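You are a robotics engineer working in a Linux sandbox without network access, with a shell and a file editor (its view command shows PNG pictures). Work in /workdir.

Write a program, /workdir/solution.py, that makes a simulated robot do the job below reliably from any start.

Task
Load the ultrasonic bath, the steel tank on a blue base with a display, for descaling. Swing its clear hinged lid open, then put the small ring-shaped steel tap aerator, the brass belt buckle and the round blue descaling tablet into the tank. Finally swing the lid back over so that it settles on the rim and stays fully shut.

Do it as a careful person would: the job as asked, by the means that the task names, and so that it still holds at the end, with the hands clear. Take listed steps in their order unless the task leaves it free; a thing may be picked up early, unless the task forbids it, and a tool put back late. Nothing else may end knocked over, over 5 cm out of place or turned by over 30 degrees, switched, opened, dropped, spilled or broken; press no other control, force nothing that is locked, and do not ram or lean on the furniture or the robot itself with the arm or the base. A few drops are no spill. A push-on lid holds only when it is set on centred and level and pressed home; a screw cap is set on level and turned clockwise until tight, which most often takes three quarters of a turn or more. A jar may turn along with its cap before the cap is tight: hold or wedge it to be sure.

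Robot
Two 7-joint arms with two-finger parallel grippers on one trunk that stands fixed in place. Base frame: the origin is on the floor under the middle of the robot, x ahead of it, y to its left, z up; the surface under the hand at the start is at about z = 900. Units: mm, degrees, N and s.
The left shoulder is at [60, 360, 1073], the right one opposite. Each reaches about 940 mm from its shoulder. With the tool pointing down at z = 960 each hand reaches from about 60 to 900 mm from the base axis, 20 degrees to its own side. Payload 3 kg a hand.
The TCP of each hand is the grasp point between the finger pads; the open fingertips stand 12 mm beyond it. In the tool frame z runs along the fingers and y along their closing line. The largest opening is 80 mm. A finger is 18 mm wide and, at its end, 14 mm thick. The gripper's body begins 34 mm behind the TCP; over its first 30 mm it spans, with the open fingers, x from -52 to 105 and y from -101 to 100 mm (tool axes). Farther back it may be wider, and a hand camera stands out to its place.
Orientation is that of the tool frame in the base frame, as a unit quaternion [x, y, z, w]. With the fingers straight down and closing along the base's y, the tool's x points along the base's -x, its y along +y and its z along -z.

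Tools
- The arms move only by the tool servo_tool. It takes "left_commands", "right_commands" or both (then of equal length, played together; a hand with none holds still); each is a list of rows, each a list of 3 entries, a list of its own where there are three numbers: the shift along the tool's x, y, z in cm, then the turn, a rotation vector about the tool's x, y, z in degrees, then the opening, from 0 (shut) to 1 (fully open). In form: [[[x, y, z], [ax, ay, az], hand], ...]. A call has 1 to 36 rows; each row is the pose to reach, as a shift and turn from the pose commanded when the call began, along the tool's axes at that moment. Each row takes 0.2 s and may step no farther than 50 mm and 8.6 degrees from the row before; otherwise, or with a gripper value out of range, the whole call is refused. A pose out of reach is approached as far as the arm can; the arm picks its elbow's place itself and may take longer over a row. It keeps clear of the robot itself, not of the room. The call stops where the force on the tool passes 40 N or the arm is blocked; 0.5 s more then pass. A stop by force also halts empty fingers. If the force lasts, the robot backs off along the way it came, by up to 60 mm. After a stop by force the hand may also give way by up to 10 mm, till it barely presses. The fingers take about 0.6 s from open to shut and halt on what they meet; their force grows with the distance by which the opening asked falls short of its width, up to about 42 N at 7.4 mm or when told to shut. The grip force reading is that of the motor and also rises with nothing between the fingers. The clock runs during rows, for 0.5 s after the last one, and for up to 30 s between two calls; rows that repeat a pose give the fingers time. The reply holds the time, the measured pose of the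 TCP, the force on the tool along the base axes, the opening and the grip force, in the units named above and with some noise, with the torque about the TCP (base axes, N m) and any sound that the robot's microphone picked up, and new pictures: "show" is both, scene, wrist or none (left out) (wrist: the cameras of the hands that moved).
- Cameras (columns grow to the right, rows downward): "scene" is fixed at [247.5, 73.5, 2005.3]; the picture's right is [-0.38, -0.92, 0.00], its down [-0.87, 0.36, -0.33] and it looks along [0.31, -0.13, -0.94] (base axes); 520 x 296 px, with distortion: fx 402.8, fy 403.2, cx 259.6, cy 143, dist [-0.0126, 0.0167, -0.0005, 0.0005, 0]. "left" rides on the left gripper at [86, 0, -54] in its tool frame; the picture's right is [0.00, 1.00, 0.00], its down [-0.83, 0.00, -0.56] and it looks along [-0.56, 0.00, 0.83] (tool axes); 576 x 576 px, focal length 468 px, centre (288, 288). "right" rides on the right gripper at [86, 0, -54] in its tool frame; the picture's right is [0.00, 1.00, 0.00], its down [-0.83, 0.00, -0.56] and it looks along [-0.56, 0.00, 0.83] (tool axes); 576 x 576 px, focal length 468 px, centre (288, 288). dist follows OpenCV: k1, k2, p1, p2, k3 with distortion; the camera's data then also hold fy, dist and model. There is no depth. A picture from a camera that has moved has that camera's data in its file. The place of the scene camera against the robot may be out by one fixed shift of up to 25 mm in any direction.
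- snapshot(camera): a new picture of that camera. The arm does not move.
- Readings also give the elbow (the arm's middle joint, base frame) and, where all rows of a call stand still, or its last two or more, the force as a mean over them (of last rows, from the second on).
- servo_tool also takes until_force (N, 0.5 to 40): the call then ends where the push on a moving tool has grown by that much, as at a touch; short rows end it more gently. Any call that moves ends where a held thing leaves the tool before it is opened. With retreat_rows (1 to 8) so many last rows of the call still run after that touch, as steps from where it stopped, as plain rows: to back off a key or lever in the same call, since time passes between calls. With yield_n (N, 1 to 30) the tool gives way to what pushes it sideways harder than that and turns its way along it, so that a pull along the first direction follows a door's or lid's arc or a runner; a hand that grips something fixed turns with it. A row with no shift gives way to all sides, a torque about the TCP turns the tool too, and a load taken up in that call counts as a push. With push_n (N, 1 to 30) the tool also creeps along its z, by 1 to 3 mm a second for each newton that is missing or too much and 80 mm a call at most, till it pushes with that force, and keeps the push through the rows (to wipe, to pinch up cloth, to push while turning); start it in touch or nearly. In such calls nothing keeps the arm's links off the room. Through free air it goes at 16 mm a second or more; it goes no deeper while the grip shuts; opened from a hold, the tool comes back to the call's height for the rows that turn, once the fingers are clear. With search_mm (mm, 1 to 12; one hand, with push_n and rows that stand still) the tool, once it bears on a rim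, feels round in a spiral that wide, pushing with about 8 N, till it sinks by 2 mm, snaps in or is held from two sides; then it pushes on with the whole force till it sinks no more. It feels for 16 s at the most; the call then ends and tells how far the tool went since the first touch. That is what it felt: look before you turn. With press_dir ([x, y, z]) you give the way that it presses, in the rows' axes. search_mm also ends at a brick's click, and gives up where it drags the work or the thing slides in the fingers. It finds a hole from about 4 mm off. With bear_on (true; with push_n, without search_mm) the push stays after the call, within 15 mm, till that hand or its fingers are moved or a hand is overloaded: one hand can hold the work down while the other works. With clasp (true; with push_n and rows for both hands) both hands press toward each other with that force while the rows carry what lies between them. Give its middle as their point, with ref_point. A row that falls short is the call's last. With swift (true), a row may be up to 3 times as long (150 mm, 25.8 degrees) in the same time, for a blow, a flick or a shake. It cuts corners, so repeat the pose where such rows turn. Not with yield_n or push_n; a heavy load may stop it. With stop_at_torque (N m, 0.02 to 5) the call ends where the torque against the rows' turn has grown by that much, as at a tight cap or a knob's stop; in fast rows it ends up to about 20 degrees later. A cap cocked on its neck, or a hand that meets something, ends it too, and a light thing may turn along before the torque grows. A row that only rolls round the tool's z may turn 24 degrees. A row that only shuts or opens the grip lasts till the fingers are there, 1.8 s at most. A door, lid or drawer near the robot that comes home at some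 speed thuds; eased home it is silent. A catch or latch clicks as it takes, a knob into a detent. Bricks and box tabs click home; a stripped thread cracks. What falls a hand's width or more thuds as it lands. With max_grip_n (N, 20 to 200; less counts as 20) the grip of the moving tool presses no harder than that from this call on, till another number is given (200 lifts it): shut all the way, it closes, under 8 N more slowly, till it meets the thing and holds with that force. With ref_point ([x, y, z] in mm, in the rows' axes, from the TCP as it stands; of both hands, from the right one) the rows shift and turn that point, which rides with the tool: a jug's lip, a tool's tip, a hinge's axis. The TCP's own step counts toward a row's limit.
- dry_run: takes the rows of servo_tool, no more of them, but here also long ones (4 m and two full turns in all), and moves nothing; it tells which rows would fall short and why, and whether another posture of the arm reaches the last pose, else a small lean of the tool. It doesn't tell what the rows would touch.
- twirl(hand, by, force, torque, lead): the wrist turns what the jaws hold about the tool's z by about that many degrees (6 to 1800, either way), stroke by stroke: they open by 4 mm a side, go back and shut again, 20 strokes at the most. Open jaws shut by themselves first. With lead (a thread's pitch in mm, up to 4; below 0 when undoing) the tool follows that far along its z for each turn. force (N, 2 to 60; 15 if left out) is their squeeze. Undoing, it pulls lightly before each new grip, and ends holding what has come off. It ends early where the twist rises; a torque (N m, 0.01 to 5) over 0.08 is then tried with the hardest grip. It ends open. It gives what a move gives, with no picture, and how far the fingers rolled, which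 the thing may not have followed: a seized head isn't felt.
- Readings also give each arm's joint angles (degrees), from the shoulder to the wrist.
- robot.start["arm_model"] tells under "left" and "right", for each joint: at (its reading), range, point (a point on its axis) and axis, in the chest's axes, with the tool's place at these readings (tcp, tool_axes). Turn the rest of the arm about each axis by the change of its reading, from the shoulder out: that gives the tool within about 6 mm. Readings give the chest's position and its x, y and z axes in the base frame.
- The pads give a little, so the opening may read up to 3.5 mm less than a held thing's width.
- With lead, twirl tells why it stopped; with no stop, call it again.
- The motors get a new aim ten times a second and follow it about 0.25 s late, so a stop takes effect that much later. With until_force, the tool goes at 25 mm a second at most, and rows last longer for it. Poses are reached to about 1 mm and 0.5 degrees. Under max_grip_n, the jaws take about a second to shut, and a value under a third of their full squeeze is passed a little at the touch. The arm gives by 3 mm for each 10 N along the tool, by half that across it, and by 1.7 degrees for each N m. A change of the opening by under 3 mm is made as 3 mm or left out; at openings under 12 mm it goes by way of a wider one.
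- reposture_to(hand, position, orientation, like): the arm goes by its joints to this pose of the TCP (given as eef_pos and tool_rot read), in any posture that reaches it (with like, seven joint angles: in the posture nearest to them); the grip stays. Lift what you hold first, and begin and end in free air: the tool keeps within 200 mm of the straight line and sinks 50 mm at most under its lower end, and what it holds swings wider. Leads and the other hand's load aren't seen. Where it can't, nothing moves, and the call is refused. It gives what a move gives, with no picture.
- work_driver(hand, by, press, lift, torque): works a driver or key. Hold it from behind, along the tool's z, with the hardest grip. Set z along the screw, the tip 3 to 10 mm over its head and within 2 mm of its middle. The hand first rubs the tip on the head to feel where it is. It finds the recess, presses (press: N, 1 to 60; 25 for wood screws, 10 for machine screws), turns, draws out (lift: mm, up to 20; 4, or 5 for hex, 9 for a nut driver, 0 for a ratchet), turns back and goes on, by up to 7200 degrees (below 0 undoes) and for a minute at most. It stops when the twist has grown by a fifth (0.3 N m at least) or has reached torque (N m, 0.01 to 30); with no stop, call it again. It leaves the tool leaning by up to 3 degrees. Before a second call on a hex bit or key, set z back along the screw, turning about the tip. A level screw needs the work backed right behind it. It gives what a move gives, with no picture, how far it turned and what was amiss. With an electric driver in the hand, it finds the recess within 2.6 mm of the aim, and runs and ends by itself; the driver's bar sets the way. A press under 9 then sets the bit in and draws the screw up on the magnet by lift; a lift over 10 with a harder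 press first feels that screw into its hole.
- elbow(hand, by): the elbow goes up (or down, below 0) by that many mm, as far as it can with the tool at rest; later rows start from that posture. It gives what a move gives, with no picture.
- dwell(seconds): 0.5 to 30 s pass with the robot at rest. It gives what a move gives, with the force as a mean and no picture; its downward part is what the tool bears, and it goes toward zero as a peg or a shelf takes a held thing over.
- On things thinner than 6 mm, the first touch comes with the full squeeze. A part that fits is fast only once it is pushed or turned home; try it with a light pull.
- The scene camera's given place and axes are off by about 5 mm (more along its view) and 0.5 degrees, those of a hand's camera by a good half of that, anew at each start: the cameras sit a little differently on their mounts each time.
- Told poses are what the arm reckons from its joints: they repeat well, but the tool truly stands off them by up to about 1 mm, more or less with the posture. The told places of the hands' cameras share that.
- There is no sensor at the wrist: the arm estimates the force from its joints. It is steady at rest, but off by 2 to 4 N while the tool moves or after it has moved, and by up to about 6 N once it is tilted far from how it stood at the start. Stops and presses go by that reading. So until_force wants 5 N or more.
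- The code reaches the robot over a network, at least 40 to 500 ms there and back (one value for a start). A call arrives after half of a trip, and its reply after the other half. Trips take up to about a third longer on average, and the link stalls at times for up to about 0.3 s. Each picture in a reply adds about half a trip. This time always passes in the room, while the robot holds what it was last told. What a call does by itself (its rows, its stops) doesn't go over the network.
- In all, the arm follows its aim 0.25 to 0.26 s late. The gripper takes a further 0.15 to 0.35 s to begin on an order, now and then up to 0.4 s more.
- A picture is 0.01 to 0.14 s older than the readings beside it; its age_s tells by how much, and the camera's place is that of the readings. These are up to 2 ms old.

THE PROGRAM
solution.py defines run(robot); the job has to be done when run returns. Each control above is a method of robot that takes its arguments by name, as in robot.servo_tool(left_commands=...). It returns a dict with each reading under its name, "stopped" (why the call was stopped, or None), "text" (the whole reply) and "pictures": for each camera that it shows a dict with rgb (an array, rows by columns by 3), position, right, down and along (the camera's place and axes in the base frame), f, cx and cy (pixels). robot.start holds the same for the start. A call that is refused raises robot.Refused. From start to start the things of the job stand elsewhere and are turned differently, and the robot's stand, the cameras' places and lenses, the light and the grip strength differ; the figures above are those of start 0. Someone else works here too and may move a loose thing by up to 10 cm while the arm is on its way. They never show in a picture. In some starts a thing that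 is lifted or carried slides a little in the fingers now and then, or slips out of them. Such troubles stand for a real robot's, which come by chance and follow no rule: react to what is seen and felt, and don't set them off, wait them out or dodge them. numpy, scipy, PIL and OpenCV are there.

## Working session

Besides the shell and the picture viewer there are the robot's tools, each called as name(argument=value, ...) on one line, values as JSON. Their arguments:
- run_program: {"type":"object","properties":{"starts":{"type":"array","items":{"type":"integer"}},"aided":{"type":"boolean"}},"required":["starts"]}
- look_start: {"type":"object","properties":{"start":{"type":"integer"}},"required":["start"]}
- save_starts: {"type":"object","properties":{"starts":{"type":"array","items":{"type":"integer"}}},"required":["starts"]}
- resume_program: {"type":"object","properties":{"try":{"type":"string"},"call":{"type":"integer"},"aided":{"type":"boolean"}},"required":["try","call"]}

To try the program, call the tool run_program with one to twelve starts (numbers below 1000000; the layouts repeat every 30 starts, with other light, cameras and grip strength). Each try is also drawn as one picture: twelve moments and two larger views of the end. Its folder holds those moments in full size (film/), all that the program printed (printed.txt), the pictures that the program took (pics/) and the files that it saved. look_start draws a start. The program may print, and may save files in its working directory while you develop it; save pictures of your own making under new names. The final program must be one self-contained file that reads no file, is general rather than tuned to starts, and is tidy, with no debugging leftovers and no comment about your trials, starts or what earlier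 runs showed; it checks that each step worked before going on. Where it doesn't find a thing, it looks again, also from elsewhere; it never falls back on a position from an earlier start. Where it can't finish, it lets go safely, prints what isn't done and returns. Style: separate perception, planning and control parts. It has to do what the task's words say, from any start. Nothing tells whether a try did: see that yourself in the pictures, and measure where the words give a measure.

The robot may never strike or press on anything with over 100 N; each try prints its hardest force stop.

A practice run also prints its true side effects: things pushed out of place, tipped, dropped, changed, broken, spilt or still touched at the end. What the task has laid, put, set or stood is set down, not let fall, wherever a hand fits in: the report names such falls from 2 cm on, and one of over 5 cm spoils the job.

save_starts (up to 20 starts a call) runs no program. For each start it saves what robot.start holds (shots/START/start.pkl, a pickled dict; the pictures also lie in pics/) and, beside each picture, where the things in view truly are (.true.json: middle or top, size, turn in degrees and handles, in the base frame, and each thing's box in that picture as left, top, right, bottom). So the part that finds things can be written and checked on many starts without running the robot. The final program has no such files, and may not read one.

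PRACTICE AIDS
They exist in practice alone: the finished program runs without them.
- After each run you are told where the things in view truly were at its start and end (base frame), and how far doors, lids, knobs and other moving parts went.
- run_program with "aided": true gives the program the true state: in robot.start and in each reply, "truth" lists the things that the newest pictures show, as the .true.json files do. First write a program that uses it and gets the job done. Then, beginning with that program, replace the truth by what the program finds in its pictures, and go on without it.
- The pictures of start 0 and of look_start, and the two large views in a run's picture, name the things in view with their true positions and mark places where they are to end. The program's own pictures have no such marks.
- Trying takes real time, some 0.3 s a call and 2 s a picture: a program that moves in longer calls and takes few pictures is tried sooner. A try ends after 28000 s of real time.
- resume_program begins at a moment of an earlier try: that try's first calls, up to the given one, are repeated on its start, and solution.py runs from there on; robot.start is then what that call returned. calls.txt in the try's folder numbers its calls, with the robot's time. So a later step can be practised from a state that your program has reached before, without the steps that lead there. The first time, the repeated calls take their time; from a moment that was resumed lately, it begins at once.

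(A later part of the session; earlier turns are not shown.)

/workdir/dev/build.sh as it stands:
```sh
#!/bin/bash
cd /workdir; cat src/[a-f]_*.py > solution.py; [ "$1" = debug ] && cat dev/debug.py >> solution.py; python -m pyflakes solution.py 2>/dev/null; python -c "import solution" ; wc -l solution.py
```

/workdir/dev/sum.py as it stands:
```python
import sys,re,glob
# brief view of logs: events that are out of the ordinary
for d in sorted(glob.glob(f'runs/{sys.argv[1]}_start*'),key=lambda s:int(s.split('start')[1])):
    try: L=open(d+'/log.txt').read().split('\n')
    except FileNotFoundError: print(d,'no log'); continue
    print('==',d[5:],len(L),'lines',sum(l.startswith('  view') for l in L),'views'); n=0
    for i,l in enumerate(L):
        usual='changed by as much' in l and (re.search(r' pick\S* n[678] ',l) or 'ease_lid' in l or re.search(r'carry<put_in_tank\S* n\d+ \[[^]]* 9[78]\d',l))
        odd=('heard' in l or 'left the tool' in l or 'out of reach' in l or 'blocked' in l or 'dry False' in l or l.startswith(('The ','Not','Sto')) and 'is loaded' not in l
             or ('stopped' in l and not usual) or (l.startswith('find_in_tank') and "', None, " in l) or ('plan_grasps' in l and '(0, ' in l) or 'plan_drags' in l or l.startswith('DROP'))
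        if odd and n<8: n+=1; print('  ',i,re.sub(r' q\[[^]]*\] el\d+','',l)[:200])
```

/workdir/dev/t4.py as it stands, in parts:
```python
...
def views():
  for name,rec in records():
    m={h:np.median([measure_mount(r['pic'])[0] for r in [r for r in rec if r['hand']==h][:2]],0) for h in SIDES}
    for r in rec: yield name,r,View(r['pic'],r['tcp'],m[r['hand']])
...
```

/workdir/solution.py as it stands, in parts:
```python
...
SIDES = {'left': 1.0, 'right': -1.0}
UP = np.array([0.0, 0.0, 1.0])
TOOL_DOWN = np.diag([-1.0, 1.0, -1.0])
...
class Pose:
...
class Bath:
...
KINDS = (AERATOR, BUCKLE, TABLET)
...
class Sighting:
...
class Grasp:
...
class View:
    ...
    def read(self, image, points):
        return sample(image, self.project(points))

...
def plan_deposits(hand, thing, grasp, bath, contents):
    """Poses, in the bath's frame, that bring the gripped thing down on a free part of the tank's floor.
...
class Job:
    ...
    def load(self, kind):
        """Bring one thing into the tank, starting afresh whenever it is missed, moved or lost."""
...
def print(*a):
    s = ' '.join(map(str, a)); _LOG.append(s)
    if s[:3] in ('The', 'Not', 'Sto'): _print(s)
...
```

run_program(starts=[94,95,125,91,92,93,96,100,102,104], aided=true)

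```text
start 94: the program ran to its end; ended at 283 s after 124 calls; force stops 0; side effects: none; picture: runs/025_start94/film.png
truly, at the start (base frame, mm): ultrasonic bath lid middle [695.0, 80.0, 1041.0], turned to -0.0 degrees (shut 0.0, open 105.0); tap aerator middle [522.0, 263.0, 908.0], turned 66.0 degrees; brass belt buckle middle [599.0, 266.0, 904.0], turned -31.0 degrees; descaling tablet middle [363.0, -162.0, 908.0], turned 7.0 degrees; ultrasonic bath start button middle [602.0, 10.0, 946.0], slid to -0.0 (shut 0.0, open 3.0); battery charger refresh button middle [525.0, -200.0, 925.0], slid to -0.0 (shut 0.0, open 3.0); shower rose middle [510.0, 0.0, 908.0], turned -50.0 degrees
truly, at the end (base frame, mm): ultrasonic bath lid middle [692.0, 82.0, 1041.0], turned to -0.0 degrees (shut 0.0, open 105.0); tap aerator middle [673.0, 139.0, 962.0], turned -24.0 degrees; ultrasonic bath top [697.0, 82.0, 954.0], turned -90.0 degrees; brass belt buckle middle [685.0, 36.0, 958.0], turned -2.0 degrees; descaling tablet middle [699.0, 116.0, 962.0], turned 7.0 degrees; wind-up torch crank middle [518.0, -558.0, 966.0], turned to 0.0 degrees (shut 0.0, open 360.0); battery tester button middle [526.0, -334.0, 927.0], slid to -0.0 (shut 0.0, open 3.0); sponge middle [500.0, 350.0, 916.0]; wind-up torch switch switch middle [559.0, -501.0, 941.0], turned to -0.0 degrees (shut 0.0, open 20.0); battery tester middle [560.0, -360.0, 919.0], turned -90.0 degrees; wind-up torch middle [551.0, -535.0, 920.0], turned -104.0 degrees; battery charger refresh button middle [525.0, -200.0, 925.0], slid to -0.0 (shut 0.0, open 3.0); battery charger middle [580.0, -200.0, 918.0], turned -90.0 degrees; ultrasonic bath time button middle [599.0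, 152.0, 946.0], slid to -0.0 (shut 0.0, open 3.0); yellow sponge middle [640.0, 560.0, 916.0]
truly, parts that move: ultrasonic bath lid turns from 0 (shut) to 105 (open) degrees: -0 at the start, -0 to 101.9 on the way, -0 at the end; ultrasonic bath start button slides from 0 (shut) to 3 (open) mm: -0 at the start, -0 to -0 on the way, -0 at the end; battery charger refresh button slides from 0 (shut) to 3 (open) mm: -0 at the start, -0 to -0 on the way, -0 at the end; ultrasonic bath time button slides from 0 (shut) to 3 (open) mm: -0 at the start, -0 to -0 on the way, -0 at the end; battery tester button slides from 0 (shut) to 3 (open) mm: -0 at the start, -0 to -0 on the way, -0 at the end; wind-up torch switch switch turns from 0 (shut) to 20 (open) degrees: -0 at the start, -0 to -0 on the way, -0 at the end; left top drawer slides from 0 (shut) to 380 (open) mm: 0 at the start, 0 to 0 on the way, 0 at the end; tea towel holder bottom arm turns from 0 (shut) to 80 (open) degrees: 8 at the start, 8 to 8 on the way, 8 at the end
The bath is loaded and its lid is shut.

start 95: the program ran to its end; ended at 311 s after 134 calls; force stops 0; side effects: brass belt buckle was let fall 3 cm into its place; picture: runs/025_start95/film.png
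truly, at the start (base frame, mm): ultrasonic bath lid middle [795.0, -20.0, 1041.0], turned to -0.0 degrees (shut 0.0, open 105.0); tap aerator middle [585.0, 92.0, 908.0], turned 170.0 degrees; brass belt buckle middle [604.0, 9.0, 904.0], turned -46.0 degrees; descaling tablet middle [533.0, -333.0, 908.0], turned 86.0 degrees; sponge middle [600.0, 250.0, 916.0]
truly, at the end (base frame, mm): ultrasonic bath lid middle [797.0, -16.0, 1041.0], turned to -0.0 degrees (shut 0.0, open 105.0); tap aerator middle [779.0, -80.0, 962.0], turned 168.0 degrees; ultrasonic bath top [802.0, -16.0, 954.0], turned -90.0 degrees; brass belt buckle middle [793.0, 26.0, 958.0], turned 3.0 degrees; descaling tablet middle [809.0, -55.0, 962.0], turned 83.0 degrees; nail brush middle [560.0, 460.0, 917.0], turned -75.0 degrees; battery tester button middle [626.0, -434.0, 927.0], slid to -0.0 (shut 0.0, open 3.0); battery charger refresh button middle [625.0, -300.0, 925.0], slid to -0.0 (shut 0.0, open 3.0); sponge middle [600.0, 250.0, 916.0]; battery tester middle [660.0, -460.0, 919.0], turned -90.0 degrees; wind-up torch crank middle [617.0, -658.0, 966.0], turned to 0.0 degrees (shut 0.0, open 360.0)
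truly, parts that move: ultrasonic bath lid turns from 0 (shut) to 105 (open) degrees: -0 at the start, -0 to 100.4 on the way, -0 at the end; battery tester button slides from 0 (shut) to 3 (open) mm: -0 at the start, -0 to -0 on the way, -0 at the end; battery charger refresh button slides from 0 (shut) to 3 (open) mm: -0 at the start, -0 to -0 on the way, -0 at the end; ultrasonic bath start button slides from 0 (shut) to 3 (open) mm: -0 at the start, -0 to -0 on the way, -0 at the end; ultrasonic bath time button slides from 0 (shut) to 3 (open) mm: -0 at the start, -0 to -0 on the way, -0 at the end; left top drawer slides from 0 (shut) to 380 (open) mm: 0 at the start, 0 to 0 on the way, 0 at the end; tea towel holder bottom arm turns from 0 (shut) to 80 (open) degrees: 8 at the start, 8 to 8 on the way, 8 at the end; crank washer crank turns from 0 (shut) to 360 (open) degrees: 0 at the start, 0 to 0 on the way, 0 at the end
The bath is loaded and its lid is shut.

start 125: the program ran to its end; ended at 435 s after 181 calls; force stops 0; side effects: brass belt buckle was dropped, not set down; brass belt buckle was let fall 13 cm into its place; picture: runs/025_start125/film.png
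truly, at the start (base frame, mm): ultrasonic bath lid middle [795.0, -20.0, 1041.0], turned to -0.0 degrees (shut 0.0, open 105.0); tap aerator middle [585.0, 92.0, 908.0], turned 170.0 degrees; ultrasonic bath top [800.0, -20.0, 954.0], turned -90.0 degrees; brass belt buckle middle [604.0, 9.0, 904.0], turned -46.0 degrees; descaling tablet middle [533.0, -333.0, 908.0], turned 86.0 degrees
truly, at the end (base frame, mm): ultrasonic bath lid middle [798.0, -22.0, 1041.0], turned to -0.0 degrees (shut 0.0, open 105.0); ultrasonic bath top [803.0, -22.0, 954.0], turned -90.0 degrees; brass belt buckle middle [699.0, 9.0, 949.0], turned -3.0 degrees; descaling tablet middle [778.0, 31.0, 962.0], turned 76.0 degrees; nail brush middle [560.0, 460.0, 917.0], turned -75.0 degrees; battery tester button middle [626.0, -434.0, 927.0], slid to -0.0 (shut 0.0, open 3.0); battery charger refresh button middle [625.0, -300.0, 925.0], slid to -0.0 (shut 0.0, open 3.0); sponge middle [600.0, 250.0, 916.0]; battery tester middle [660.0, -460.0, 919.0], turned -90.0 degrees; wind-up torch crank middle [617.0, -658.0, 966.0], turned to 0.0 degrees (shut 0.0, open 360.0)
truly, parts that move: ultrasonic bath lid turns from 0 (shut) to 105 (open) degrees: -0 at the start, -0 to 101.7 on the way, -0 at the end; battery tester button slides from 0 (shut) to 3 (open) mm: -0 at the start, -0 to -0 on the way, -0 at the end; battery charger refresh button slides from 0 (shut) to 3 (open) mm: -0 at the start, -0 to -0 on the way, -0 at the end; wind-up torch crank turns from 0 (shut) to 360 (open) degrees: 0 at the start, 0 to 0 on the way, 0 at the end; ultrasonic bath time button slides from 0 (shut) to 3 (open) mm: -0 at the start, -0 to -0 on the way, -0 at the end; ultrasonic bath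 start button slides from 0 (shut) to 3 (open) mm: -0 at the start, -0 to -0 on the way, -0 at the end; left top drawer slides from 0 (shut) to 380 (open) mm: 0 at the start, 0 to 0 on the way, 0 at the end; crank washer crank turns from 0 (shut) to 360 (open) degrees: 0 at the start, 0 to 0 on the way, 0 at the end
The belt buckle slipped out of the fingers.
Not done, or not seen to be: put in the belt buckle.

start 91: the program ran to its end; ended at 276 s after 118 calls; force stops 0; side effects: none; picture: runs/025_start91/film.png
truly, at the start (base frame, mm): ultrasonic bath lid middle [745.0, 80.0, 1041.0], turned to -0.0 degrees (shut 0.0, open 105.0); tap aerator middle [466.0, 269.0, 908.0], turned -39.0 degrees; ultrasonic bath top [750.0, 80.0, 954.0], turned -90.0 degrees; brass belt buckle middle [559.0, 162.0, 904.0], turned 18.0 degrees; descaling tablet middle [339.0, -128.0, 908.0], turned 134.0 degrees
truly, at the end (base frame, mm): ultrasonic bath lid middle [743.0, 80.0, 1041.0], turned to -0.0 degrees (shut 0.0, open 105.0); ultrasonic bath top [748.0, 80.0, 954.0], turned -90.0 degrees; descaling tablet middle [753.0, 115.0, 962.0], turned 135.0 degrees; wind-up torch crank middle [568.0, -558.0, 966.0], turned to 0.0 degrees (shut 0.0, open 360.0); sponge middle [550.0, 350.0, 916.0]; battery tester button middle [576.0, -334.0, 927.0], slid to -0.0 (shut 0.0, open 3.0); wind-up torch switch switch middle [609.0, -501.0, 941.0], turned to -0.0 degrees (shut 0.0, open 20.0); battery tester middle [610.0, -360.0, 919.0], turned -90.0 degrees; wind-up torch middle [601.0, -535.0, 920.0], turned -104.0 degrees; battery charger refresh button middle [575.0, -200.0, 925.0], slid to -0.0 (shut 0.0, open 3.0); yellow duster middle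 [387.0, 119.0, 901.0], its own corners [[256.0, 235.0, 901.0], [268.0, -4.0, 901.0], [510.0, 6.0, 901.0], [498.0, 245.0, 901.0]], 100% lying open
truly, parts that move: ultrasonic bath lid turns from 0 (shut) to 105 (open) degrees: -0 at the start, -0 to 102.1 on the way, -0 at the end; battery charger refresh button slides from 0 (shut) to 3 (open) mm: -0 at the start, -0 to -0 on the way, -0 at the end; battery tester button slides from 0 (shut) to 3 (open) mm: -0 at the start, -0 to -0 on the way, -0 at the end; wind-up torch crank turns from 0 (shut) to 360 (open) degrees: 0 at the start, 0 to 0 on the way, 0 at the end; wind-up torch switch switch turns from 0 (shut) to 20 (open) degrees: -0 at the start, -0 to -0 on the way, -0 at the end; ultrasonic bath time button slides from 0 (shut) to 3 (open) mm: -0 at the start, -0 to -0 on the way, -0 at the end; ultrasonic bath start button slides from 0 (shut) to 3 (open) mm: -0 at the start, -0 to -0 on the way, -0 at the end; left top drawer slides from 0 (shut) to 380 (open) mm: 0 at the start, 0 to 0 on the way, 0 at the end
The bath is loaded and its lid is shut.

start 92: the program ran to its end; ended at 290 s after 116 calls; force stops 0; side effects: none; picture: runs/025_start92/film.png
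truly, at the start (base frame, mm): ultrasonic bath lid middle [745.0, 80.0, 1041.0], turned to -0.0 degrees (shut 0.0, open 105.0); tap aerator middle [645.0, 260.0, 908.0], turned 170.0 degrees; ultrasonic bath top [750.0, 80.0, 954.0], turned -90.0 degrees; brass belt buckle middle [560.0, 113.0, 904.0], turned -16.0 degrees; descaling tablet middle [301.0, -26.0, 908.0], turned 178.0 degrees; sponge middle [550.0, 350.0, 916.0]
truly, at the end (base frame, mm): ultrasonic bath lid middle [744.0, 81.0, 1041.0], turned to -0.0 degrees (shut 0.0, open 105.0); tap aerator middle [724.0, 138.0, 962.0], turned -120.0 degrees; ultrasonic bath top [749.0, 81.0, 954.0], turned -91.0 degrees; brass belt buckle middle [733.0, 35.0, 958.0], turned -3.0 degrees; descaling tablet middle [750.0, 114.0, 962.0], turned -93.0 degrees; wind-up torch crank middle [567.0, -558.0, 966.0], turned to 0.0 degrees (shut 0.0, open 360.0); sponge middle [550.0, 350.0, 916.0]; battery tester button middle [576.0, -334.0, 927.0], slid to -0.0 (shut 0.0, open 3.0); nail brush middle [510.0, 560.0, 917.0], turned -75.0 degrees; wind-up torch switch switch middle [609.0, -501.0, 941.0], turned to -0.0 degrees (shut 0.0, open 20.0); battery tester middle [610.0, -360.0, 919.0], turned -90.0 degrees; wind-up torch middle [601.0, -535.0, 920.0], turned -104.0 degrees; battery charger refresh button middle [575.0, -200.0, 925.0], slid to -0.0 (shut 0.0, open 3.0); yellow duster middle [387.0, 118.0, 901.0], its own corners [[256.0, 235.0, 901.0], [268.0, -4.0, 901.0], [510.0, 6.0, 901.0], [498.0, 245.0, 901.0]], 100% lying open
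truly, parts that move: ultrasonic bath lid turns from 0 (shut) to 105 (open) degrees: -0 at the start, -0 to 101.2 on the way, -0 at the end; battery charger refresh button slides from 0 (shut) to 3 (open) mm: -0 at the start, -0 to -0 on the way, -0 at the end; battery tester button slides from 0 (shut) to 3 (open) mm: -0 at the start, -0 to -0 on the way, -0 at the end; wind-up torch crank turns from 0 (shut) to 360 (open) degrees: 0 at the start, 0 to 0 on the way, 0 at the end; wind-up torch switch switch turns from 0 (shut) to 20 (open) degrees: -0 at the start, -0 to -0 on the way, -0 at the end; ultrasonic bath time button slides from 0 (shut) to 3 (open) mm: -0 at the start, -0 to -0 on the way, -0 at the end; ultrasonic bath start button slides from 0 (shut) to 3 (open) mm: -0 at the start, -0 to -0 on the way, -0 at the end; left top drawer slides from 0 (shut) to 380 (open) mm: 0 at the start, 0 to 0 on the way, 0 at the end
The bath is loaded and its lid is shut.

start 93: the program ran to its end; ended at 276 s after 119 calls; force stops 0; side effects: none; picture: runs/025_start93/film.png
truly, at the start (base frame, mm): ultrasonic bath lid middle [745.0, 80.0, 1041.0], turned to -0.0 degrees (shut 0.0, open 105.0); tap aerator middle [658.0, 240.0, 908.0], turned 88.0 degrees; ultrasonic bath top [750.0, 80.0, 954.0], turned -90.0 degrees; brass belt buckle middle [425.0, -43.0, 904.0], turned -170.0 degrees; descaling tablet middle [535.0, -108.0, 908.0], turned -120.0 degrees
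truly, at the end (base frame, mm): ultrasonic bath lid middle [751.0, 81.0, 1041.0], turned to -0.0 degrees (shut 0.0, open 105.0); tap aerator middle [731.0, 135.0, 962.0], turned 158.0 degrees; ultrasonic bath top [756.0, 81.0, 954.0], turned -90.0 degrees; brass belt buckle middle [742.0, 33.0, 958.0], turned -91.0 degrees; descaling tablet middle [760.0, 122.0, 962.0], turned -58.0 degrees; wind-up torch crank middle [568.0, -558.0, 966.0], turned to 0.0 degrees (shut 0.0, open 360.0); sponge middle [550.0, 350.0, 916.0]; battery tester button middle [576.0, -334.0, 927.0], slid to -0.0 (shut 0.0, open 3.0); nail brush middle [510.0, 560.0, 917.0], turned -75.0 degrees; wind-up torch switch switch middle [609.0, -501.0, 941.0], turned to -0.0 degrees (shut 0.0, open 20.0); battery tester middle [610.0, -360.0, 919.0], turned -90.0 degrees; wind-up torch middle [601.0, -535.0, 920.0], turned -104.0 degrees; battery charger refresh button middle [575.0, -200.0, 925.0], slid to -0.0 (shut 0.0, open 3.0); yellow duster middle [387.0, 119.0, 901.0], its own corners [[256.0, 235.0, 901.0], [268.0, -4.0, 901.0], [510.0, 6.0, 901.0], [498.0, 245.0, 901.0]], 100% lying open
truly, parts that move: ultrasonic bath lid turns from 0 (shut) to 105 (open) degrees: -0 at the start, -0 to 101.8 on the way, -0 at the end; battery charger refresh button slides from 0 (shut) to 3 (open) mm: -0 at the start, -0 to -0 on the way, -0 at the end; battery tester button slides from 0 (shut) to 3 (open) mm: -0 at the start, -0 to -0 on the way, -0 at the end; wind-up torch switch switch turns from 0 (shut) to 20 (open) degrees: -0 at the start, -0 to -0 on the way, -0 at the end; ultrasonic bath time button slides from 0 (shut) to 3 (open) mm: -0 at the start, -0 to -0 on the way, -0 at the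 end; ultrasonic bath start button slides from 0 (shut) to 3 (open) mm: -0 at the start, -0 to -0 on the way, -0 at the end; left top drawer slides from 0 (shut) to 380 (open) mm: 0 at the start, 0 to 0 on the way, 0 at the end; crank washer crank turns from 0 (shut) to 360 (open) degrees: 0 at the start, 0 to 0 on the way, 0 at the end
The bath is loaded and its lid is shut.

start 96: the program ran to its end; ended at 321 s after 120 calls; force stops 0; side effects: none; picture: runs/025_start96/film.png
truly, at the start (base frame, mm): ultrasonic bath lid middle [695.0, 30.0, 1041.0], turned to -0.0 degrees (shut 0.0, open 105.0); tap aerator middle [534.0, 155.0, 908.0], turned 80.0 degrees; ultrasonic bath top [700.0, 30.0, 954.0], turned -90.0 degrees; brass belt buckle middle [533.0, 67.0, 904.0], turned 74.0 degrees; descaling tablet middle [460.0, -178.0, 908.0], turned -52.0 degrees
truly, at the end (base frame, mm): ultrasonic bath lid middle [697.0, 27.0, 1041.0], turned to -0.0 degrees (shut 0.0, open 105.0); ultrasonic bath top [702.0, 27.0, 954.0], turned -91.0 degrees; brass belt buckle middle [684.0, -21.0, 958.0], turned 89.0 degrees; descaling tablet middle [705.0, 59.0, 962.0], turned -52.0 degrees; battery tester button middle [526.0, -384.0, 927.0], slid to -0.0 (shut 0.0, open 3.0); nail brush middle [460.0, 510.0, 917.0], turned -75.0 degrees; sponge middle [500.0, 300.0, 916.0]; wind-up torch crank middle [518.0, -608.0, 966.0], turned to 0.0 degrees (shut 0.0, open 360.0); battery tester middle [560.0, -410.0, 919.0], turned -90.0 degrees; battery charger refresh button middle [525.0, -250.0, 925.0], slid to -0.0 (shut 0.0, open 3.0); wind-up torch switch switch middle [559.0, -551.0, 941.0], turned to -0.0 degrees (shut 0.0, open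 20.0); wind-up torch middle [551.0, -585.0, 920.0], turned -104.0 degrees; battery charger middle [580.0, -250.0, 918.0], turned -90.0 degrees; yellow sponge middle [640.0, 510.0, 916.0]
truly, parts that move: ultrasonic bath lid turns from 0 (shut) to 105 (open) degrees: -0 at the start, -0 to 101.4 on the way, -0 at the end; battery charger refresh button slides from 0 (shut) to 3 (open) mm: -0 at the start, -0 to -0 on the way, -0 at the end; battery tester button slides from 0 (shut) to 3 (open) mm: -0 at the start, -0 to -0 on the way, -0 at the end; wind-up torch crank turns from 0 (shut) to 360 (open) degrees: 0 at the start, 0 to 0 on the way, 0 at the end; wind-up torch switch switch turns from 0 (shut) to 20 (open) degrees: -0 at the start, -0 to -0 on the way, -0 at the end; ultrasonic bath time button slides from 0 (shut) to 3 (open) mm: -0 at the start, -0 to -0 on the way, -0 at the end; ultrasonic bath start button slides from 0 (shut) to 3 (open) mm: -0 at the start, -0 to -0 on the way, -0 at the end; left top drawer slides from 0 (shut) to 380 (open) mm: 0 at the start, 0 to 0 on the way, 0 at the end
The bath is loaded and its lid is shut.

start 100: the program ran to its end; ended at 277 s after 117 calls; force stops 0; side effects: none; picture: runs/025_start100/film.png
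truly, at the start (base frame, mm): ultrasonic bath lid middle [695.0, -20.0, 1041.0], turned to -0.0 degrees (shut 0.0, open 105.0); tap aerator middle [416.0, 170.0, 908.0], turned 135.0 degrees; ultrasonic bath top [700.0, -20.0, 954.0], turned -90.0 degrees; brass belt buckle middle [311.0, -137.0, 904.0], turned -90.0 degrees; descaling tablet middle [476.0, -290.0, 908.0], turned -82.0 degrees
truly, at the end (base frame, mm): ultrasonic bath lid middle [694.0, -19.0, 1041.0], turned to -0.0 degrees (shut 0.0, open 105.0); tap aerator middle [673.0, 35.0, 962.0], turned -135.0 degrees; ultrasonic bath top [699.0, -19.0, 954.0], turned -90.0 degrees; brass belt buckle middle [685.0, -66.0, 958.0], turned -1.0 degrees; descaling tablet middle [702.0, 14.0, 962.0], turned -82.0 degrees; battery tester button middle [526.0, -434.0, 927.0], slid to -0.0 (shut 0.0, open 3.0); battery charger refresh button middle [525.0, -300.0, 925.0], slid to -0.0 (shut 0.0, open 3.0); battery tester middle [560.0, -460.0, 919.0], turned -90.0 degrees; sponge middle [500.0, 250.0, 916.0]; battery charger middle [580.0, -300.0, 918.0], turned -90.0 degrees; wind-up torch crank middle [518.0, -658.0, 966.0], turned to 0.0 degrees (shut 0.0, open 360.0); wind-up torch switch switch middle [559.0, -601.0, 941.0], turned to -0.0 degrees (shut 0.0, open 20.0); wind-up torch middle [551.0, -635.0, 920.0], turned -104.0 degrees
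truly, parts that move: ultrasonic bath lid turns from 0 (shut) to 105 (open) degrees: -0 at the start, -0 to 101.7 on the way, -0 at the end; battery charger refresh button slides from 0 (shut) to 3 (open) mm: -0 at the start, -0 to -0 on the way, -0 at the end; ultrasonic bath start button slides from 0 (shut) to 3 (open) mm: -0 at the start, -0 to -0 on the way, -0 at the end; ultrasonic bath time button slides from 0 (shut) to 3 (open) mm: -0 at the start, -0 to -0 on the way, -0 at the end; crank washer crank turns from 0 (shut) to 360 (open) degrees: 0 at the start, 0 to 0 on the way, 0 at the end; battery tester button slides from 0 (shut) to 3 (open) mm: -0 at the start, -0 to -0 on the way, -0 at the end; wind-up torch crank turns from 0 (shut) to 360 (open) degrees: 0 at the start, 0 to 0 on the way, 0 at the end; wind-up torch switch switch turns from 0 (shut) to 20 (open) degrees: -0 at the start, -0 to -0 on the way, -0 at the end
The bath is loaded and its lid is shut.

start 102: the program ran to its end; ended at 321 s after 137 calls; force stops 0; side effects: none; picture: runs/025_start102/film.png
truly, at the start (base frame, mm): ultrasonic bath lid middle [745.0, -20.0, 1041.0], turned to -0.0 degrees (shut 0.0, open 105.0); tap aerator middle [598.0, 126.0, 908.0], turned 140.0 degrees; ultrasonic bath top [750.0, -20.0, 954.0], turned -90.0 degrees; brass belt buckle middle [378.0, -148.0, 904.0], turned -151.0 degrees; descaling tablet middle [463.0, -251.0, 908.0], turned -139.0 degrees
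truly, at the end (base frame, mm): ultrasonic bath lid middle [754.0, -21.0, 1041.0], turned to -0.0 degrees (shut 0.0, open 105.0); tap aerator middle [735.0, 46.0, 962.0], turned 140.0 degrees; ultrasonic bath top [759.0, -21.0, 954.0], turned -90.0 degrees; brass belt buckle middle [737.0, -70.0, 958.0], turned -90.0 degrees; descaling tablet middle [763.0, 17.0, 962.0], turned -139.0 degrees; battery tester button middle [576.0, -434.0, 927.0], slid to -0.0 (shut 0.0, open 3.0); battery charger refresh button middle [575.0, -300.0, 925.0], slid to -0.0 (shut 0.0, open 3.0); sponge middle [550.0, 250.0, 916.0]; battery tester middle [610.0, -460.0, 919.0], turned -90.0 degrees; wind-up torch crank middle [567.0, -658.0, 966.0], turned to 0.0 degrees (shut 0.0, open 360.0); battery charger middle [630.0, -300.0, 918.0], turned -90.0 degrees; wind-up torch switch switch middle [609.0, -601.0, 941.0], turned to -0.0 degrees (shut 0.0, open 20.0)
truly, parts that move: ultrasonic bath lid turns from 0 (shut) to 105 (open) degrees: -0 at the start, -0 to 102.6 on the way, -0 at the end; battery charger refresh button slides from 0 (shut) to 3 (open) mm: -0 at the start, -0 to -0 on the way, -0 at the end; ultrasonic bath time button slides from 0 (shut) to 3 (open) mm: -0 at the start, -0 to -0 on the way, -0 at the end; ultrasonic bath start button slides from 0 (shut) to 3 (open) mm: -0 at the start, -0 to -0 on the way, -0 at the end; battery tester button slides from 0 (shut) to 3 (open) mm: -0 at the start, -0 to -0 on the way, -0 at the end; crank washer crank turns from 0 (shut) to 360 (open) degrees: 0 at the start, 0 to 0 on the way, 0 at the end; left top drawer slides from 0 (shut) to 380 (open) mm: 0 at the start, 0 to 0 on the way, 0 at the end; wind-up torch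 crank turns from 0 (shut) to 360 (open) degrees: 0 at the start, 0 to 0 on the way, 0 at the end
The bath is loaded and its lid is shut.

start 104: the program ran to its end; ended at 268 s after 117 calls; force stops 0; side effects: none; picture: runs/025_start104/film.png
truly, at the start (base frame, mm): ultrasonic bath lid middle [745.0, 30.0, 1041.0], turned to -0.0 degrees (shut 0.0, open 105.0); tap aerator middle [617.0, 214.0, 908.0], turned -38.0 degrees; ultrasonic bath top [750.0, 30.0, 954.0], turned -90.0 degrees; brass belt buckle middle [578.0, 63.0, 904.0], turned -86.0 degrees; descaling tablet middle [463.0, -104.0, 908.0], turned 117.0 degrees; sponge middle [550.0, 300.0, 916.0]
truly, at the end (base frame, mm): ultrasonic bath lid middle [741.0, 31.0, 1041.0], turned to -0.0 degrees (shut 0.0, open 105.0); ultrasonic bath top [746.0, 31.0, 954.0], turned -90.0 degrees; brass belt buckle middle [729.0, -16.0, 958.0], turned -90.0 degrees; descaling tablet middle [751.0, 72.0, 962.0], turned 42.0 degrees; nail brush middle [510.0, 510.0, 917.0], turned -75.0 degrees; battery tester button middle [576.0, -384.0, 927.0], slid to -0.0 (shut 0.0, open 3.0); sponge middle [550.0, 300.0, 916.0]; wind-up torch crank middle [567.0, -608.0, 966.0], turned to 0.0 degrees (shut 0.0, open 360.0); battery tester middle [610.0, -410.0, 919.0], turned -90.0 degrees; battery charger refresh button middle [575.0, -250.0, 925.0], slid to -0.0 (shut 0.0, open 3.0); wind-up torch switch switch middle [609.0, -551.0, 941.0], turned to -0.0 degrees (shut 0.0, open 20.0); wind-up torch middle [601.0, -585.0, 920.0], turned -104.0 degrees; battery charger middle [630.0, -250.0, 918.0], turned -90.0 degrees
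truly, parts that move: ultrasonic bath lid turns from 0 (shut) to 105 (open) degrees: -0 at the start, -0 to 101.9 on the way, -0 at the end; battery charger refresh button slides from 0 (shut) to 3 (open) mm: -0 at the start, -0 to -0 on the way, -0 at the end; battery tester button slides from 0 (shut) to 3 (open) mm: -0 at the start, -0 to -0 on the way, -0 at the end; ultrasonic bath time button slides from 0 (shut) to 3 (open) mm: -0 at the start, -0 to -0 on the way, -0 at the end; ultrasonic bath start button slides from 0 (shut) to 3 (open) mm: -0 at the start, -0 to -0 on the way, -0 at the end; left top drawer slides from 0 (shut) to 380 (open) mm: 0 at the start, 0 to 0 on the way, 0 at the end; crank washer crank turns from 0 (shut) to 360 (open) degrees: 0 at the start, 0 to 0 on the way, 0 at the end; wind-up torch crank turns from 0 (shut) to 360 (open) degrees: 0 at the start, 0 to 0 on the way, 0 at the end
The bath is loaded and its lid is shut.
```

```bash
cd /workdir && python dev/sum.py 025; for s in 125 95; do echo "=== $s"; grep -v "^  view" runs/025_start$s/log.txt | sed -E 's/ el[0-9]+//; s/ \([0-9.]+s\)//' | cut -c1-215 | sed -n '/plan_drags/,/find_in_tank/p' | grep -v "find_on_counter"; done
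```

```text
== 025_start91 157 lines 25 views
   81   t139 l pick<load n12 [558.5 159.8 912.2] [13. -0.  0.] F[-0.6, -1.6, 0.3] w68.5 ["stopped in row 11 (left hand): the force on the tool changed by as much as was asked; the commanded pose now lies on
== 025_start92 155 lines 25 views
   81   t149 l pick<load n11 [557.8 114.2 911.6] [-14.  -0.  -0.] F[1.6, -1.4, 1.5] w68.0 ["stopped in row 9 (left hand): the force on the tool changed by as much as was asked; the commanded pose now lies o
== 025_start93 158 lines 25 views
   82   t140 l pick<load n12 [426.4 -43.3 913.4] [-81.   0.   0.] F[2.6, -0.2, 2.9] w67.3 ["stopped in row 9 (left hand): the force on the tool changed by as much as was asked; the commanded pose now lies o
   151   t263 l set_fingers<move_tab<swing_lid n3 [ 663.1   80.  1046.8] [ 0. 65.  0.] F[2.9, 1.4, 4.1] w79.9 ['heard: thud']
== 025_start94 160 lines 25 views
   83   t147 l pick<load n12 [596.7 268.  912.4] [-31.  -0.  -0.] F[0.2, 0.2, -0.3] w67.8 ["stopped in row 9 (left hand): the force on the tool changed by as much as was asked; the commanded pose now lies o
== 025_start95 178 lines 28 views
   78 plan_drags (0.6s): (140, (array([ 9.6, 54.2,  0. ]), array([ 0., -0.,  0.])))
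   83   t146 r drag_clear<load n9 [604.3  12.  921.1] [ 0. -0. -0.] F[1.8, -0.7, 2.7] w0.0 ["stopped in row 9 (right hand): the force on the tool changed by as much as was asked; the commanded pose now lies
   103   t180 l pick<load n12 [615.1  59.5 912.9] [-46.  -0.   0.] F[1.7, -0.9, 1.8] w67.9 ["stopped in row 10 (left hand): the force on the tool changed by as much as was asked; the commanded pose now lies 
== 025_start96 156 lines 24 views
   79   t165 l pick<load n11 [534.3  66.2 911.7] [-15.  -0.   0.] F[-0.2, -0.7, 1.7] w67.6 ["stopped in row 10 (left hand): the force on the tool changed by as much as was asked; the commanded pose now lies
== 025_start100 153 lines 24 views
   78   t141 r pick<load n12 [ 309.6 -135.3  912.2] [-90.  -0.   0.] F[0.4, 0.3, 2.4] w67.9 ["stopped in row 10 (right hand): the force on the tool changed by as much as was asked; the commanded pose now li
== 025_start102 181 lines 30 views
   14   t20 r move_tab<swing_lid n8 [ 661.   -20.6 1043.9] [-0. 65.  0.] F[-1.7, 1.3, 1.9] w80.0 ["stopped in row 8 (right hand): the force on the tool changed by as much as was asked; the commanded pose no
   29   t49 r move_tab<swing_lid n8 [ 661.3  -19.7 1045. ] [-1. 65.  0.] F[-2.7, 1.2, 1.8] w79.8 ["stopped in row 8 (right hand): the force on the tool changed by as much as was asked; the commanded pose no
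   105   t181 r pick<load n12 [ 379.5 -146.6  912.6] [-63.   0.  -0.] F[-1.1, -1.5, 2.3] w67.8 ["stopped in row 9 (right hand): the force on the tool changed by as much as was asked; the commanded pose now l
== 025_start104 154 lines 24 views
   78   t132 l pick<load n12 [577.8  63.  912.5] [ 3. -0. -0.] F[1.6, 0.2, -0.3] w68.0 ["stopped in row 10 (left hand): the force on the tool changed by as much as was asked; the commanded pose now lies on 
== 025_start125 241 lines 46 views
   77 plan_drags (0.4s): (99, (array([ 9.6, 54.2,  0. ]), array([ 0., -0.,  0.])))
   82   t148 r drag_clear<load n9 [605.4   9.6 921.1] [ 0. -0.  0.] F[0.3, 0.1, 1.7] w0.0 ["stopped in row 9 (right hand): the force on the tool changed by as much as was asked; the commanded pose now lies 
   102   t186 l pick<load n11 [614.5  61.1 912. ] [-45.  -0.  -0.] F[0.5, -0.6, 1.0] w67.8 ["stopped in row 10 (left hand): the force on the tool changed by as much as was asked; the commanded pose now lies 
   107   t195 l carry<put_in_tank<load n5 [ 683.9   15.  1079. ] [-0. 20. 18.] F[1.7, -1.1, 0.3] w15.1 ['stopped in row 5 (left hand): the held thing left the tool; the commanded pose is now the measured one
   109 The belt buckle slipped out of the fingers.
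   116 find_in_tank (0.4s): [('tap', '[777.6 -86.1 954. ] yaw0 0.61', ([777.0, -85.0, 962.0], 168.0, 0)), ('bel', None, ([696.0, 10.0, 949.0], -3.0, 175))]
   121 find_in_tank (0.4s): [('tap', '[777.6 -84.1 954. ] yaw0 0.58', ([777.0, -85.0, 962.0], 168.0, 0)), ('bel', None, ([696.0, 10.0, 949.0], -3.0, 175))]
   178 find_in_tank (0.4s): [('tap', '[778.1 -84.6 954. ] yaw0 0.61', ([777.0, -85.0, 962.0], 168.0, 0)), ('bel', None, ([696.0, 10.0, 949.0], -3.0, 175))]
=== 125
plan_drags: (99, (array([ 9.6, 54.2,  0. ]), array([ 0., -0.,  0.])))
  dry True [614.1  63.7 922. ] [ 0. -0.  0.]
  t135 r hover_over<drag_clear<load n3 [ 604.9    9.7 1119.6] [-0.  0. -0.] F[0.5, -0.5, -0.1] w51.8 q[ 63  22 -36  86  13  76  27] 
  t142 r hover_over<drag_clear<load n6 [604.7   9.5 985.5] [-0. -0.  0.] F[1.1, -0.2, 0.8] w0.0 q[ 62  27 -32  99  16  59  24] 
  t145 r drag_clear<load n3 [604.6   9.3 932.2] [-0. -0.  0.] F[1.0, -1.7, 0.3] w0.0 q[ 61  31 -31 101  20  53  22] 
  t148 r drag_clear<load n9 [605.4   9.6 921.1] [ 0. -0.  0.] F[0.3, 0.1, 1.7] w0.0 q[ 61  32 -30 101  20  52  22] ["stopped in row 9 (right hand): the force on the tool changed by as much as was asked; the commande
  t152 r stroke<drag_clear<load n14 [614.8  63.4 920.2] [ 0.  0. -0.] F[1.6, -1.9, 5.7] w0.0 q[ 60  39 -28  90  20  57  26] 
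  t154 r withdraw<drag_clear<load n8 [ 614.8   63.5 1075.7] [ 0. -0.  0.] F[1.6, -0.3, -0.4] w0.0 q[ 59  30 -29  79  15  74  29] 
  t156 r withdraw<drag_clear<load n4 [ 614.6   63.3 1120. ] [-0.  0.  0.] F[1.2, 0.2, -0.2] w80.0 q[ 58  30 -29  74  14  80  30] 
  t157 r look_from<look_at<spot_near<searches n4 [ 529.4    9.4 1120.3] [-0.  0.  0.] F[0.7, 0.7, 0.5] w80.0 q[ 69   8 -33 102   5  71  35] 
  t162 r park<take<look_at<spot_near n13 [ 392.4 -400.1 1251.3] [-0. -0. -0.] F[-0.1, -0.6, -0.5] w80.0 q[ 50 -52 -33 126 -26 100  24] 
  t166 l look_from<look_at<spot_near<searches n11 [ 540.3   59.5 1120.1] [-0.  0.  0.] F[0.4, -0.5, 1.2] w79.8 q[ 25   2   7 109   0  69  32] 
plan_grasps: (60, [(array([-45.,  -0.,   0.]), 48.0), (array([135.,  -0.,   0.]), 48.0), (array([-45.,  -0.,   0.]), 48.0)])
  dry True [613.5  61.5 912. ] [-45.  -0.   0.]
plan_deposits: (59, array([-16. ,  36. ,  95.4]))
  dry True [783.2  15.7 995.4] [-0. 20. 18.]
  t172 l hover_over<pick<load n8 [ 613.8   61.6 1120.1] [-45.  -0.  -0.] F[-0.1, -1.0, 0.4] w67.8 q[ 21  13   8  95  -2  73 -16] 
  t179 l hover_over<pick<load n6 [613.3  61.8 985.1] [-45.   0.   0.] F[1.0, -1.1, 0.7] w67.8 q[ 21  19   8 107  -3  55 -14] 
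see_again: ('[614.   61.5 900. ] yaw134 0.78', ([614.0, 60.0, 904.0], -45.0, 0))
  t183 l pick<load n4 [614.   61.3 919. ] [-45.   0.   0.] F[1.0, -1.0, 0.6] w67.8 q[ 24  24   5 109  -3  47 -15] 
  t186 l pick<load n11 [614.5  61.1 912. ] [-45.  -0.  -0.] F[0.5, -0.6, 1.0] w67.8 q[ 24  25   5 109  -3  47 -15] ["stopped in row 10 (left hand): the force on the tool changed by as much as was asked; the commande
  t188 l set_fingers<grip<pick<load n3 [614.5  61.5 912.4] [-45.  -0.  -0.] F[1.2, -1.4, 2.7] w47.9 q[ 24  25   5 109  -3  47 -15] 
  t192 l carry<put_in_tank<load n16 [ 634.5  -20.5 1133.7] [ 0. -0. -0.] F[1.1, -1.0, 0.0] w47.9 q[31 25  4 74 -1 80 34] 
find_bath: (array([799.1, -20.1,   0.1]), [876.0, -21.0, 1046.0])
  t195 l carry<put_in_tank<load n5 [ 683.9   15.  1079. ] [-0. 20. 18.] F[1.7, -1.1, 0.3] w15.1 q[ 38  27  -4  84 -27  66  48] ['stopped in row 5 (left hand): the held thing left the tool; the commanded pose is now 
  t196 l set_fingers<grip<carry<put_in_tank<load n3 [ 683.9   15.  1079.1] [-0. 20. 18.] F[1.7, -1.5, 0.1] w0.0 q[ 38  27  -4  84 -27  66  48] 
The belt buckle slipped out of the fingers.
  t198 l withdraw<load n2 [ 683.9   15.  1079.1] [-0. 20. 18.] F[1.7, -1.4, 0.0] w0.0 q[ 38  27  -4  84 -27  66  48] 
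  t200 l withdraw<load n7 [ 683.9   15.4 1120.3] [-0. -0.  0.] F[1.5, -0.7, -0.1] w79.4 q[27 31  3 67 -2 82 30] 
  t203 l look_from<seen_in_tank<load n14 [ 749.1   -8.2 1134. ] [-85.   1.  10.] F[0.5, -0.7, 0.5] w79.4 q[ 23  44  12  46 -14  82 -52] 
  t205 l withdraw<seen_in_tank<load n2 [ 749.    -8.2 1134. ] [-85.   1.  10.] F[0.3, -0.8, 0.6] w79.4 q[ 23  44  12  46 -14  82 -52] 
  t209 l withdraw<seen_in_tank<load n15 [ 730.    -8.6 1120.7] [-0.  5. -0.] F[0.8, -1.1, 0.1] w79.4 q[28 42  2 50 -4 84 30] 
find_in_tank: [('tap', '[777.6 -86.1 954. ] yaw0 0.61', ([777.0, -85.0, 962.0], 168.0, 0)), ('bel', None, ([696.0, 10.0, 949.0], -3.0, 175))]
=== 95
plan_drags: (140, (array([ 9.6, 54.2,  0. ]), array([ 0., -0.,  0.])))
  dry True [613.1  66.2 922. ] [ 0. -0.  0.]
  t134 r hover_over<drag_clear<load n3 [ 603.7   11.9 1119.9] [-0.  0.  0.] F[0.1, 1.1, 1.2] w51.9 q[ -2  24  44  86 -17  77  44] 
  t141 r hover_over<drag_clear<load n6 [602.4  11.6 985.3] [ 0. -0.  0.] F[-1.6, -0.3, 1.9] w0.0 q[ -1  30  42  98 -22  60  48] 
  t144 r drag_clear<load n3 [603.8  12.2 932. ] [ 0. -0.  0.] F[-0.2, -0.9, 0.8] w0.0 q[  1  34  39 100 -25  55  50] 
  t146 r drag_clear<load n9 [604.3  12.  921.1] [ 0. -0. -0.] F[1.8, -0.7, 2.7] w0.0 q[  1  35  38 100 -26  54  50] ["stopped in row 9 (right hand): the force on the tool changed by as much as was asked; the command
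  t150 r stroke<drag_clear<load n14 [614.5  66.3 920.5] [ 0. -0. -0.] F[0.2, -2.9, 8.2] w0.0 q[  9  42  36  89 -27  59  53] 
  t152 r withdraw<drag_clear<load n8 [ 613.5   65.4 1075.3] [ 0. -0.  0.] F[-1.3, -0.3, 1.0] w0.0 q[  9  33  39  79 -20  76  48] 
  t154 r withdraw<drag_clear<load n4 [ 615.4   66.9 1120. ] [0. 0. 0.] F[1.3, -0.4, -0.4] w80.0 q[ 11  32  38  72 -20  82  47] 
  t155 r look_from<look_at<spot_near<searches n4 [ 527.3   12.1 1120.1] [0. 0. 0.] F[0.7, 1.9, 1.0] w80.0 q[ -4   9  45 103  -7  71  43] 
  t159 r park<take<look_at<spot_near n13 [ 388.8 -398.9 1252. ] [-0.  0. -0.] F[1.1, 0.5, 1.1] w80.0 q[-15 -40   6 129   4  91 -11] 
  t162 l look_from<look_at<spot_near<searches n11 [ 538.8   60.6 1119.3] [-0.  0.  0.] F[2.0, -0.8, 0.5] w80.0 q[ 12   1  20 110  -1  69  33] 
plan_grasps: (61, [(array([-46.,  -0.,   0.]), 48.0), (array([134.,  -0.,   0.]), 48.0), (array([-46.,  -0.,   0.]), 48.0)])
  dry True [616.5  58.5 912. ] [-46.  -0.   0.]
plan_deposits: (49, array([-16. ,  36. ,  95.4]))
  dry True [787.   16.8 995.4] [ 1. 20. 18.]
  t167 l hover_over<pick<load n8 [ 617.3   59.  1119.2] [-46.  -0.  -0.] F[2.0, -0.8, -0.2] w67.9 q[ 10  14  21  93  -5  73 -15] 
  t173 l hover_over<pick<load n6 [615.9  58.2 985.4] [-46.   0.   0.] F[0.9, -1.5, 0.7] w67.9 q[ 11  20  20 106  -8  55 -12] 
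see_again: ('[614.5  59.5 900. ] yaw135 0.74', ([615.0, 59.0, 904.0], -44.0, 0))
  t177 l pick<load n4 [615.1  59.4 920.1] [-46.   0.   0.] F[1.6, -2.0, 1.0] w67.9 q[ 12  25  18 108 -10  48 -11] 
  t180 l pick<load n12 [615.1  59.5 912.9] [-46.  -0.   0.] F[1.7, -0.9, 1.8] w67.9 q[ 12  26  18 108 -11  48 -11] ["stopped in row 10 (left hand): the force on the tool changed by as much as was asked; the commande
  t182 l set_fingers<grip<pick<load n3 [615.2  59.4 912.9] [-46.  -0.   0.] F[1.9, -1.1, 1.5] w48.0 q[ 12  26  18 108 -11  48 -11] 
  t186 l carry<put_in_tank<load n16 [ 638.8  -20.2 1135.2] [ 1. -0.  0.] F[1.5, -1.4, 0.6] w48.0 q[22 27 16 73 -7 81 38] 
find_bath: (array([803.7, -18.5,   0.8]), [878.0, -17.0, 1046.0])
  t188 l carry<put_in_tank<load n5 [ 687.6   15.7 1077.6] [ 1. 20. 18.] F[0.1, -2.1, 0.5] w48.0 q[ 29  28   7  82 -32  68  51] 
  t192 l carry<put_in_tank<load n17 [ 787.4   17.8 1017.6] [ 1. 20. 18.] F[1.4, -2.2, 0.6] w48.0 q[ 28  51   5  53 -31  72  44] 
  t195 l carry<put_in_tank<load n10 [787.3  18.  993.9] [ 1. 20. 18.] F[0.4, -3.4, -0.1] w48.0 q[ 28  52   4  55 -32  69  45] 
  t196 l set_fingers<put_in_tank<load n3 [787.3  17.9 994. ] [ 1. 20. 18.] F[0.5, -3.3, 0.2] w57.7 q[ 28  52   4  55 -32  69  45] 
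  t199 l put_in_tank<load n10 [ 786.4   17.2 1077.5] [ 1. 20. 18.] F[0.4, -1.0, 0.8] w57.7 q[ 29  52   4  42 -30  80  40] 
  t200 l withdraw<load n2 [ 786.4   17.2 1077.6] [ 1. 20. 18.] F[0.4, -1.1, 0.9] w57.7 q[ 29  52   4  42 -30  80  40] 
  t202 l withdraw<load n7 [ 733.3   17.7 1120.2] [-0.  5. -0.] F[1.6, -1.9, -0.3] w80.0 q[ 20  39  13  56 -11  81  31] 
  t206 l look_from<seen_in_tank<load n14 [ 754.4   -7.9 1134.8] [-84.   1.  10.] F[2.1, -1.6, 1.7] w80.0 q[ 20  48  21  41 -21  85 -50] 
  t207 l withdraw<seen_in_tank<load n2 [ 754.4   -7.7 1135.1] [-84.   1.  10.] F[1.9, -1.5, 1.8] w80.0 q[ 20  48  21  41 -21  85 -50] 
  t211 l withdraw<seen_in_tank<load n15 [ 733.    -8.6 1120.1] [-0.  5. -0.] F[2.0, -1.9, 1.5] w80.0 q[ 22  45  14  47 -12  85  32] 
find_in_tank: [('tap', '[780.7 -85.5 954. ] yaw0 0.52', ([780.0, -83.0, 962.0], 169.0, 0)), ('bel', '[791.2  22.5 954. ] yaw3 0.81', ([793.0, 24.0, 958.0], 3.0, 0))]
```

```bash
cd /workdir && cat > dev/slide.py <<'E'
import sys,pickle,glob,re; sys.path.insert(0,'.')
import numpy as np, collections
np.set_printoptions(precision=1,suppress=True)
N={'a':'tap aerator','b':'brass belt buckle','t':'descaling tablet'}
R=collections.defaultdict(list)
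for d in sorted(glob.glob('runs/0[12]*_start*')):
    try: V=pickle.load(open(d+'/views.pkl','rb')); L=open(d+'/log.txt').read().split('\n')
    except FileNotFoundError: continue
    gz=None
    for l in L:
        m=re.match(r'  t(\d+) \w set_fingers<grip<pick\S* n\d+ \[([^]]*)\] \[([^]]*)\] F\S+ \S+ \S+ w([\d.]+)',l)
        if m: gz=float(m[2].split()[2]); w=float(m[4]); tilt=float(m[3].split()[1])
        m=re.match(r'  view (\d+)',l)
        if m and gz:
            v=V[int(m[1])]
            if 'put_in_tank' not in v['tag']: continue
            k='a' if w<30 else 't' if w<40 else 'b'
            t=v['truth'].get(N[k])
            if t and t['centre'][2]>1050 and gz<920 and abs(tilt)<3:
                o=np.array(t['centre'])-v['tcp']; R[k].append((round(o[2]-((904 if k=='b' else 908)-gz),1),t['tilt'],d[5:]))
for k in R:
    r=sorted(R[k]); print(k,len(r),'median',r[len(r)//2][0],'low',r[:7],'tilts',sorted((x[1] if x[1]<90 else 180-x[1]) for x in r)[-6:])
E
python dev/slide.py | sed 's/np.float64//g'
cat > dev/t31.py <<'E'
import sys; sys.path.insert(0,'.')
from solution import *
def eul(R):
    y,t,r=Rotation.from_matrix(R@TOOL_DOWN).as_euler('ZYX',degrees=True); return int(round(-t)),int(round(r))
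for bx,by in [(750,-20),(750,30),(750,80),(800,-20),(800,30),(800,80)]:
    b=Bath(bx,by,0.); s=f'{bx},{by}: '
    for hand in SIDES:
        s+=hand[0]+' '
        for k in KINDS:
            th=Sighting(k,np.array([500.,0,900]),0,1); g=Grasp(Pose(th.place+(12+k.tip_gap)*UP,TOOL_DOWN),k.grips[0],True)
            D=plan_deposits(hand,th,g,b,[])
            s+=f'{D[0].position[2]-66-k.tip_gap:.0f}{eul(D[0].axes)} ' if D else 'none '
    print(s)
E
python dev/t31.py
```

```text
a 63 median 0.0 low [((-3.0), 1, '025_start94'), ((-1.8), 0, '019_start74'), ((-1.4), 0, '014_start41'), ((-0.7), 0, '012_start31'), ((-0.7), 0, '017_start38'), ((-0.7), 1, '022_start90'), ((-0.6), 0, '017_start40')] tilts [1, 1, 1, 1, 1, 90]
b 61 median 0.2 low [((-0.9), 5, '014_start41'), ((-0.5), 0, '017_start38'), ((-0.3), 0, '012_start44'), ((-0.3), 0, '021_start64'), ((-0.3), 1, '012_start36'), ((-0.2), 0, '019_start79'), ((-0.2), 0, '025_start100')] tilts [4, 5, 5, 19, 25, 29]
t 61 median 0.1 low [((-6.2), 0, '012_start33'), ((-3.4), 0, '019_start64'), ((-3.3), 0, '021_start67'), ((-0.7), 1, '019_start71'), ((-0.6), 0, '025_start125'), ((-0.5), 0, '025_start95'), ((-0.4), 0, '012_start30')] tilts [1, 1, 2, 3, 3, 3]
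```

```bash
cd /workdir && dev/build.sh && python dev/t31.py; python - <<'E'
import glob,re,numpy as np
# when does the bath move?
for d in sorted(glob.glob('runs/02[25]_*')):
    L=open(d+'/log.txt').read().split('\n'); last=None; out=[]; tag=''
    for l in L:
        m=re.match(r'  t\d+ \w (\S+)',l)
        if m and ('move_tab' in m[1] or 'carry' in m[1] or 'drag' in m[1]): tag+= ('L' if 'move_tab' in m[1] else 'c' if 'carry' in m[1] else 'D') if not tag.endswith(('L' if 'move_tab' in m[1] else 'c' if 'carry' in m[1] else 'D')) else ''
        m=re.match(r'find_bath.*, \[([-\d.]+), ([-\d.]+), 1046',l)
        if m:
            p=np.array([float(m[1]),float(m[2])])
            if last is not None and np.abs(p-last).max()>0: out.append(f'{tag}{(p-last).astype(int)}')
            last=p; tag=''
    print(d[5:],*out)
E
```

```text
1261 solution.py
750,-20: l 13(6, 27) 16(0, -21) 16(12, 24) r 10(0, 24) 17(0, -18) 11(0, 24) 
750,30: l 10(0, 24) 16(0, -21) 11(0, 24) r 10(0, 24) 19(6, -21) 11(0, 24) 
750,80: l 10(0, 24) 16(0, -21) 11(0, 24) r 10(0, 24) 19(6, 18) 11(0, 24) 
800,-20: l 13(6, -27) 19(6, -21) 15(6, -21) r 10(0, 24) 24(12, -21) 11(0, 24) 
800,30: l 10(0, -24) 16(0, -21) 11(0, -24) r 13(6, 27) 22(12, 18) 16(12, 24) 
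800,80: l 13(6, 24) 16(0, -21) 13(6, 24) r 22(20, 27) 29(20, 18) 24(20, 24) 
022_start68 Lc[ 1 -2]
022_start77
022_start78
022_start90
025_start100
025_start102
025_start104
025_start125 Lc[ 0 -1]
025_start91
025_start92 Lc[ 0 -1]
025_start93 Lc[1 0]
025_start94 Lc[0 1] c[0 1]
025_start95 Lc[2 3]
025_start96 Lc[ 1 -2]
```

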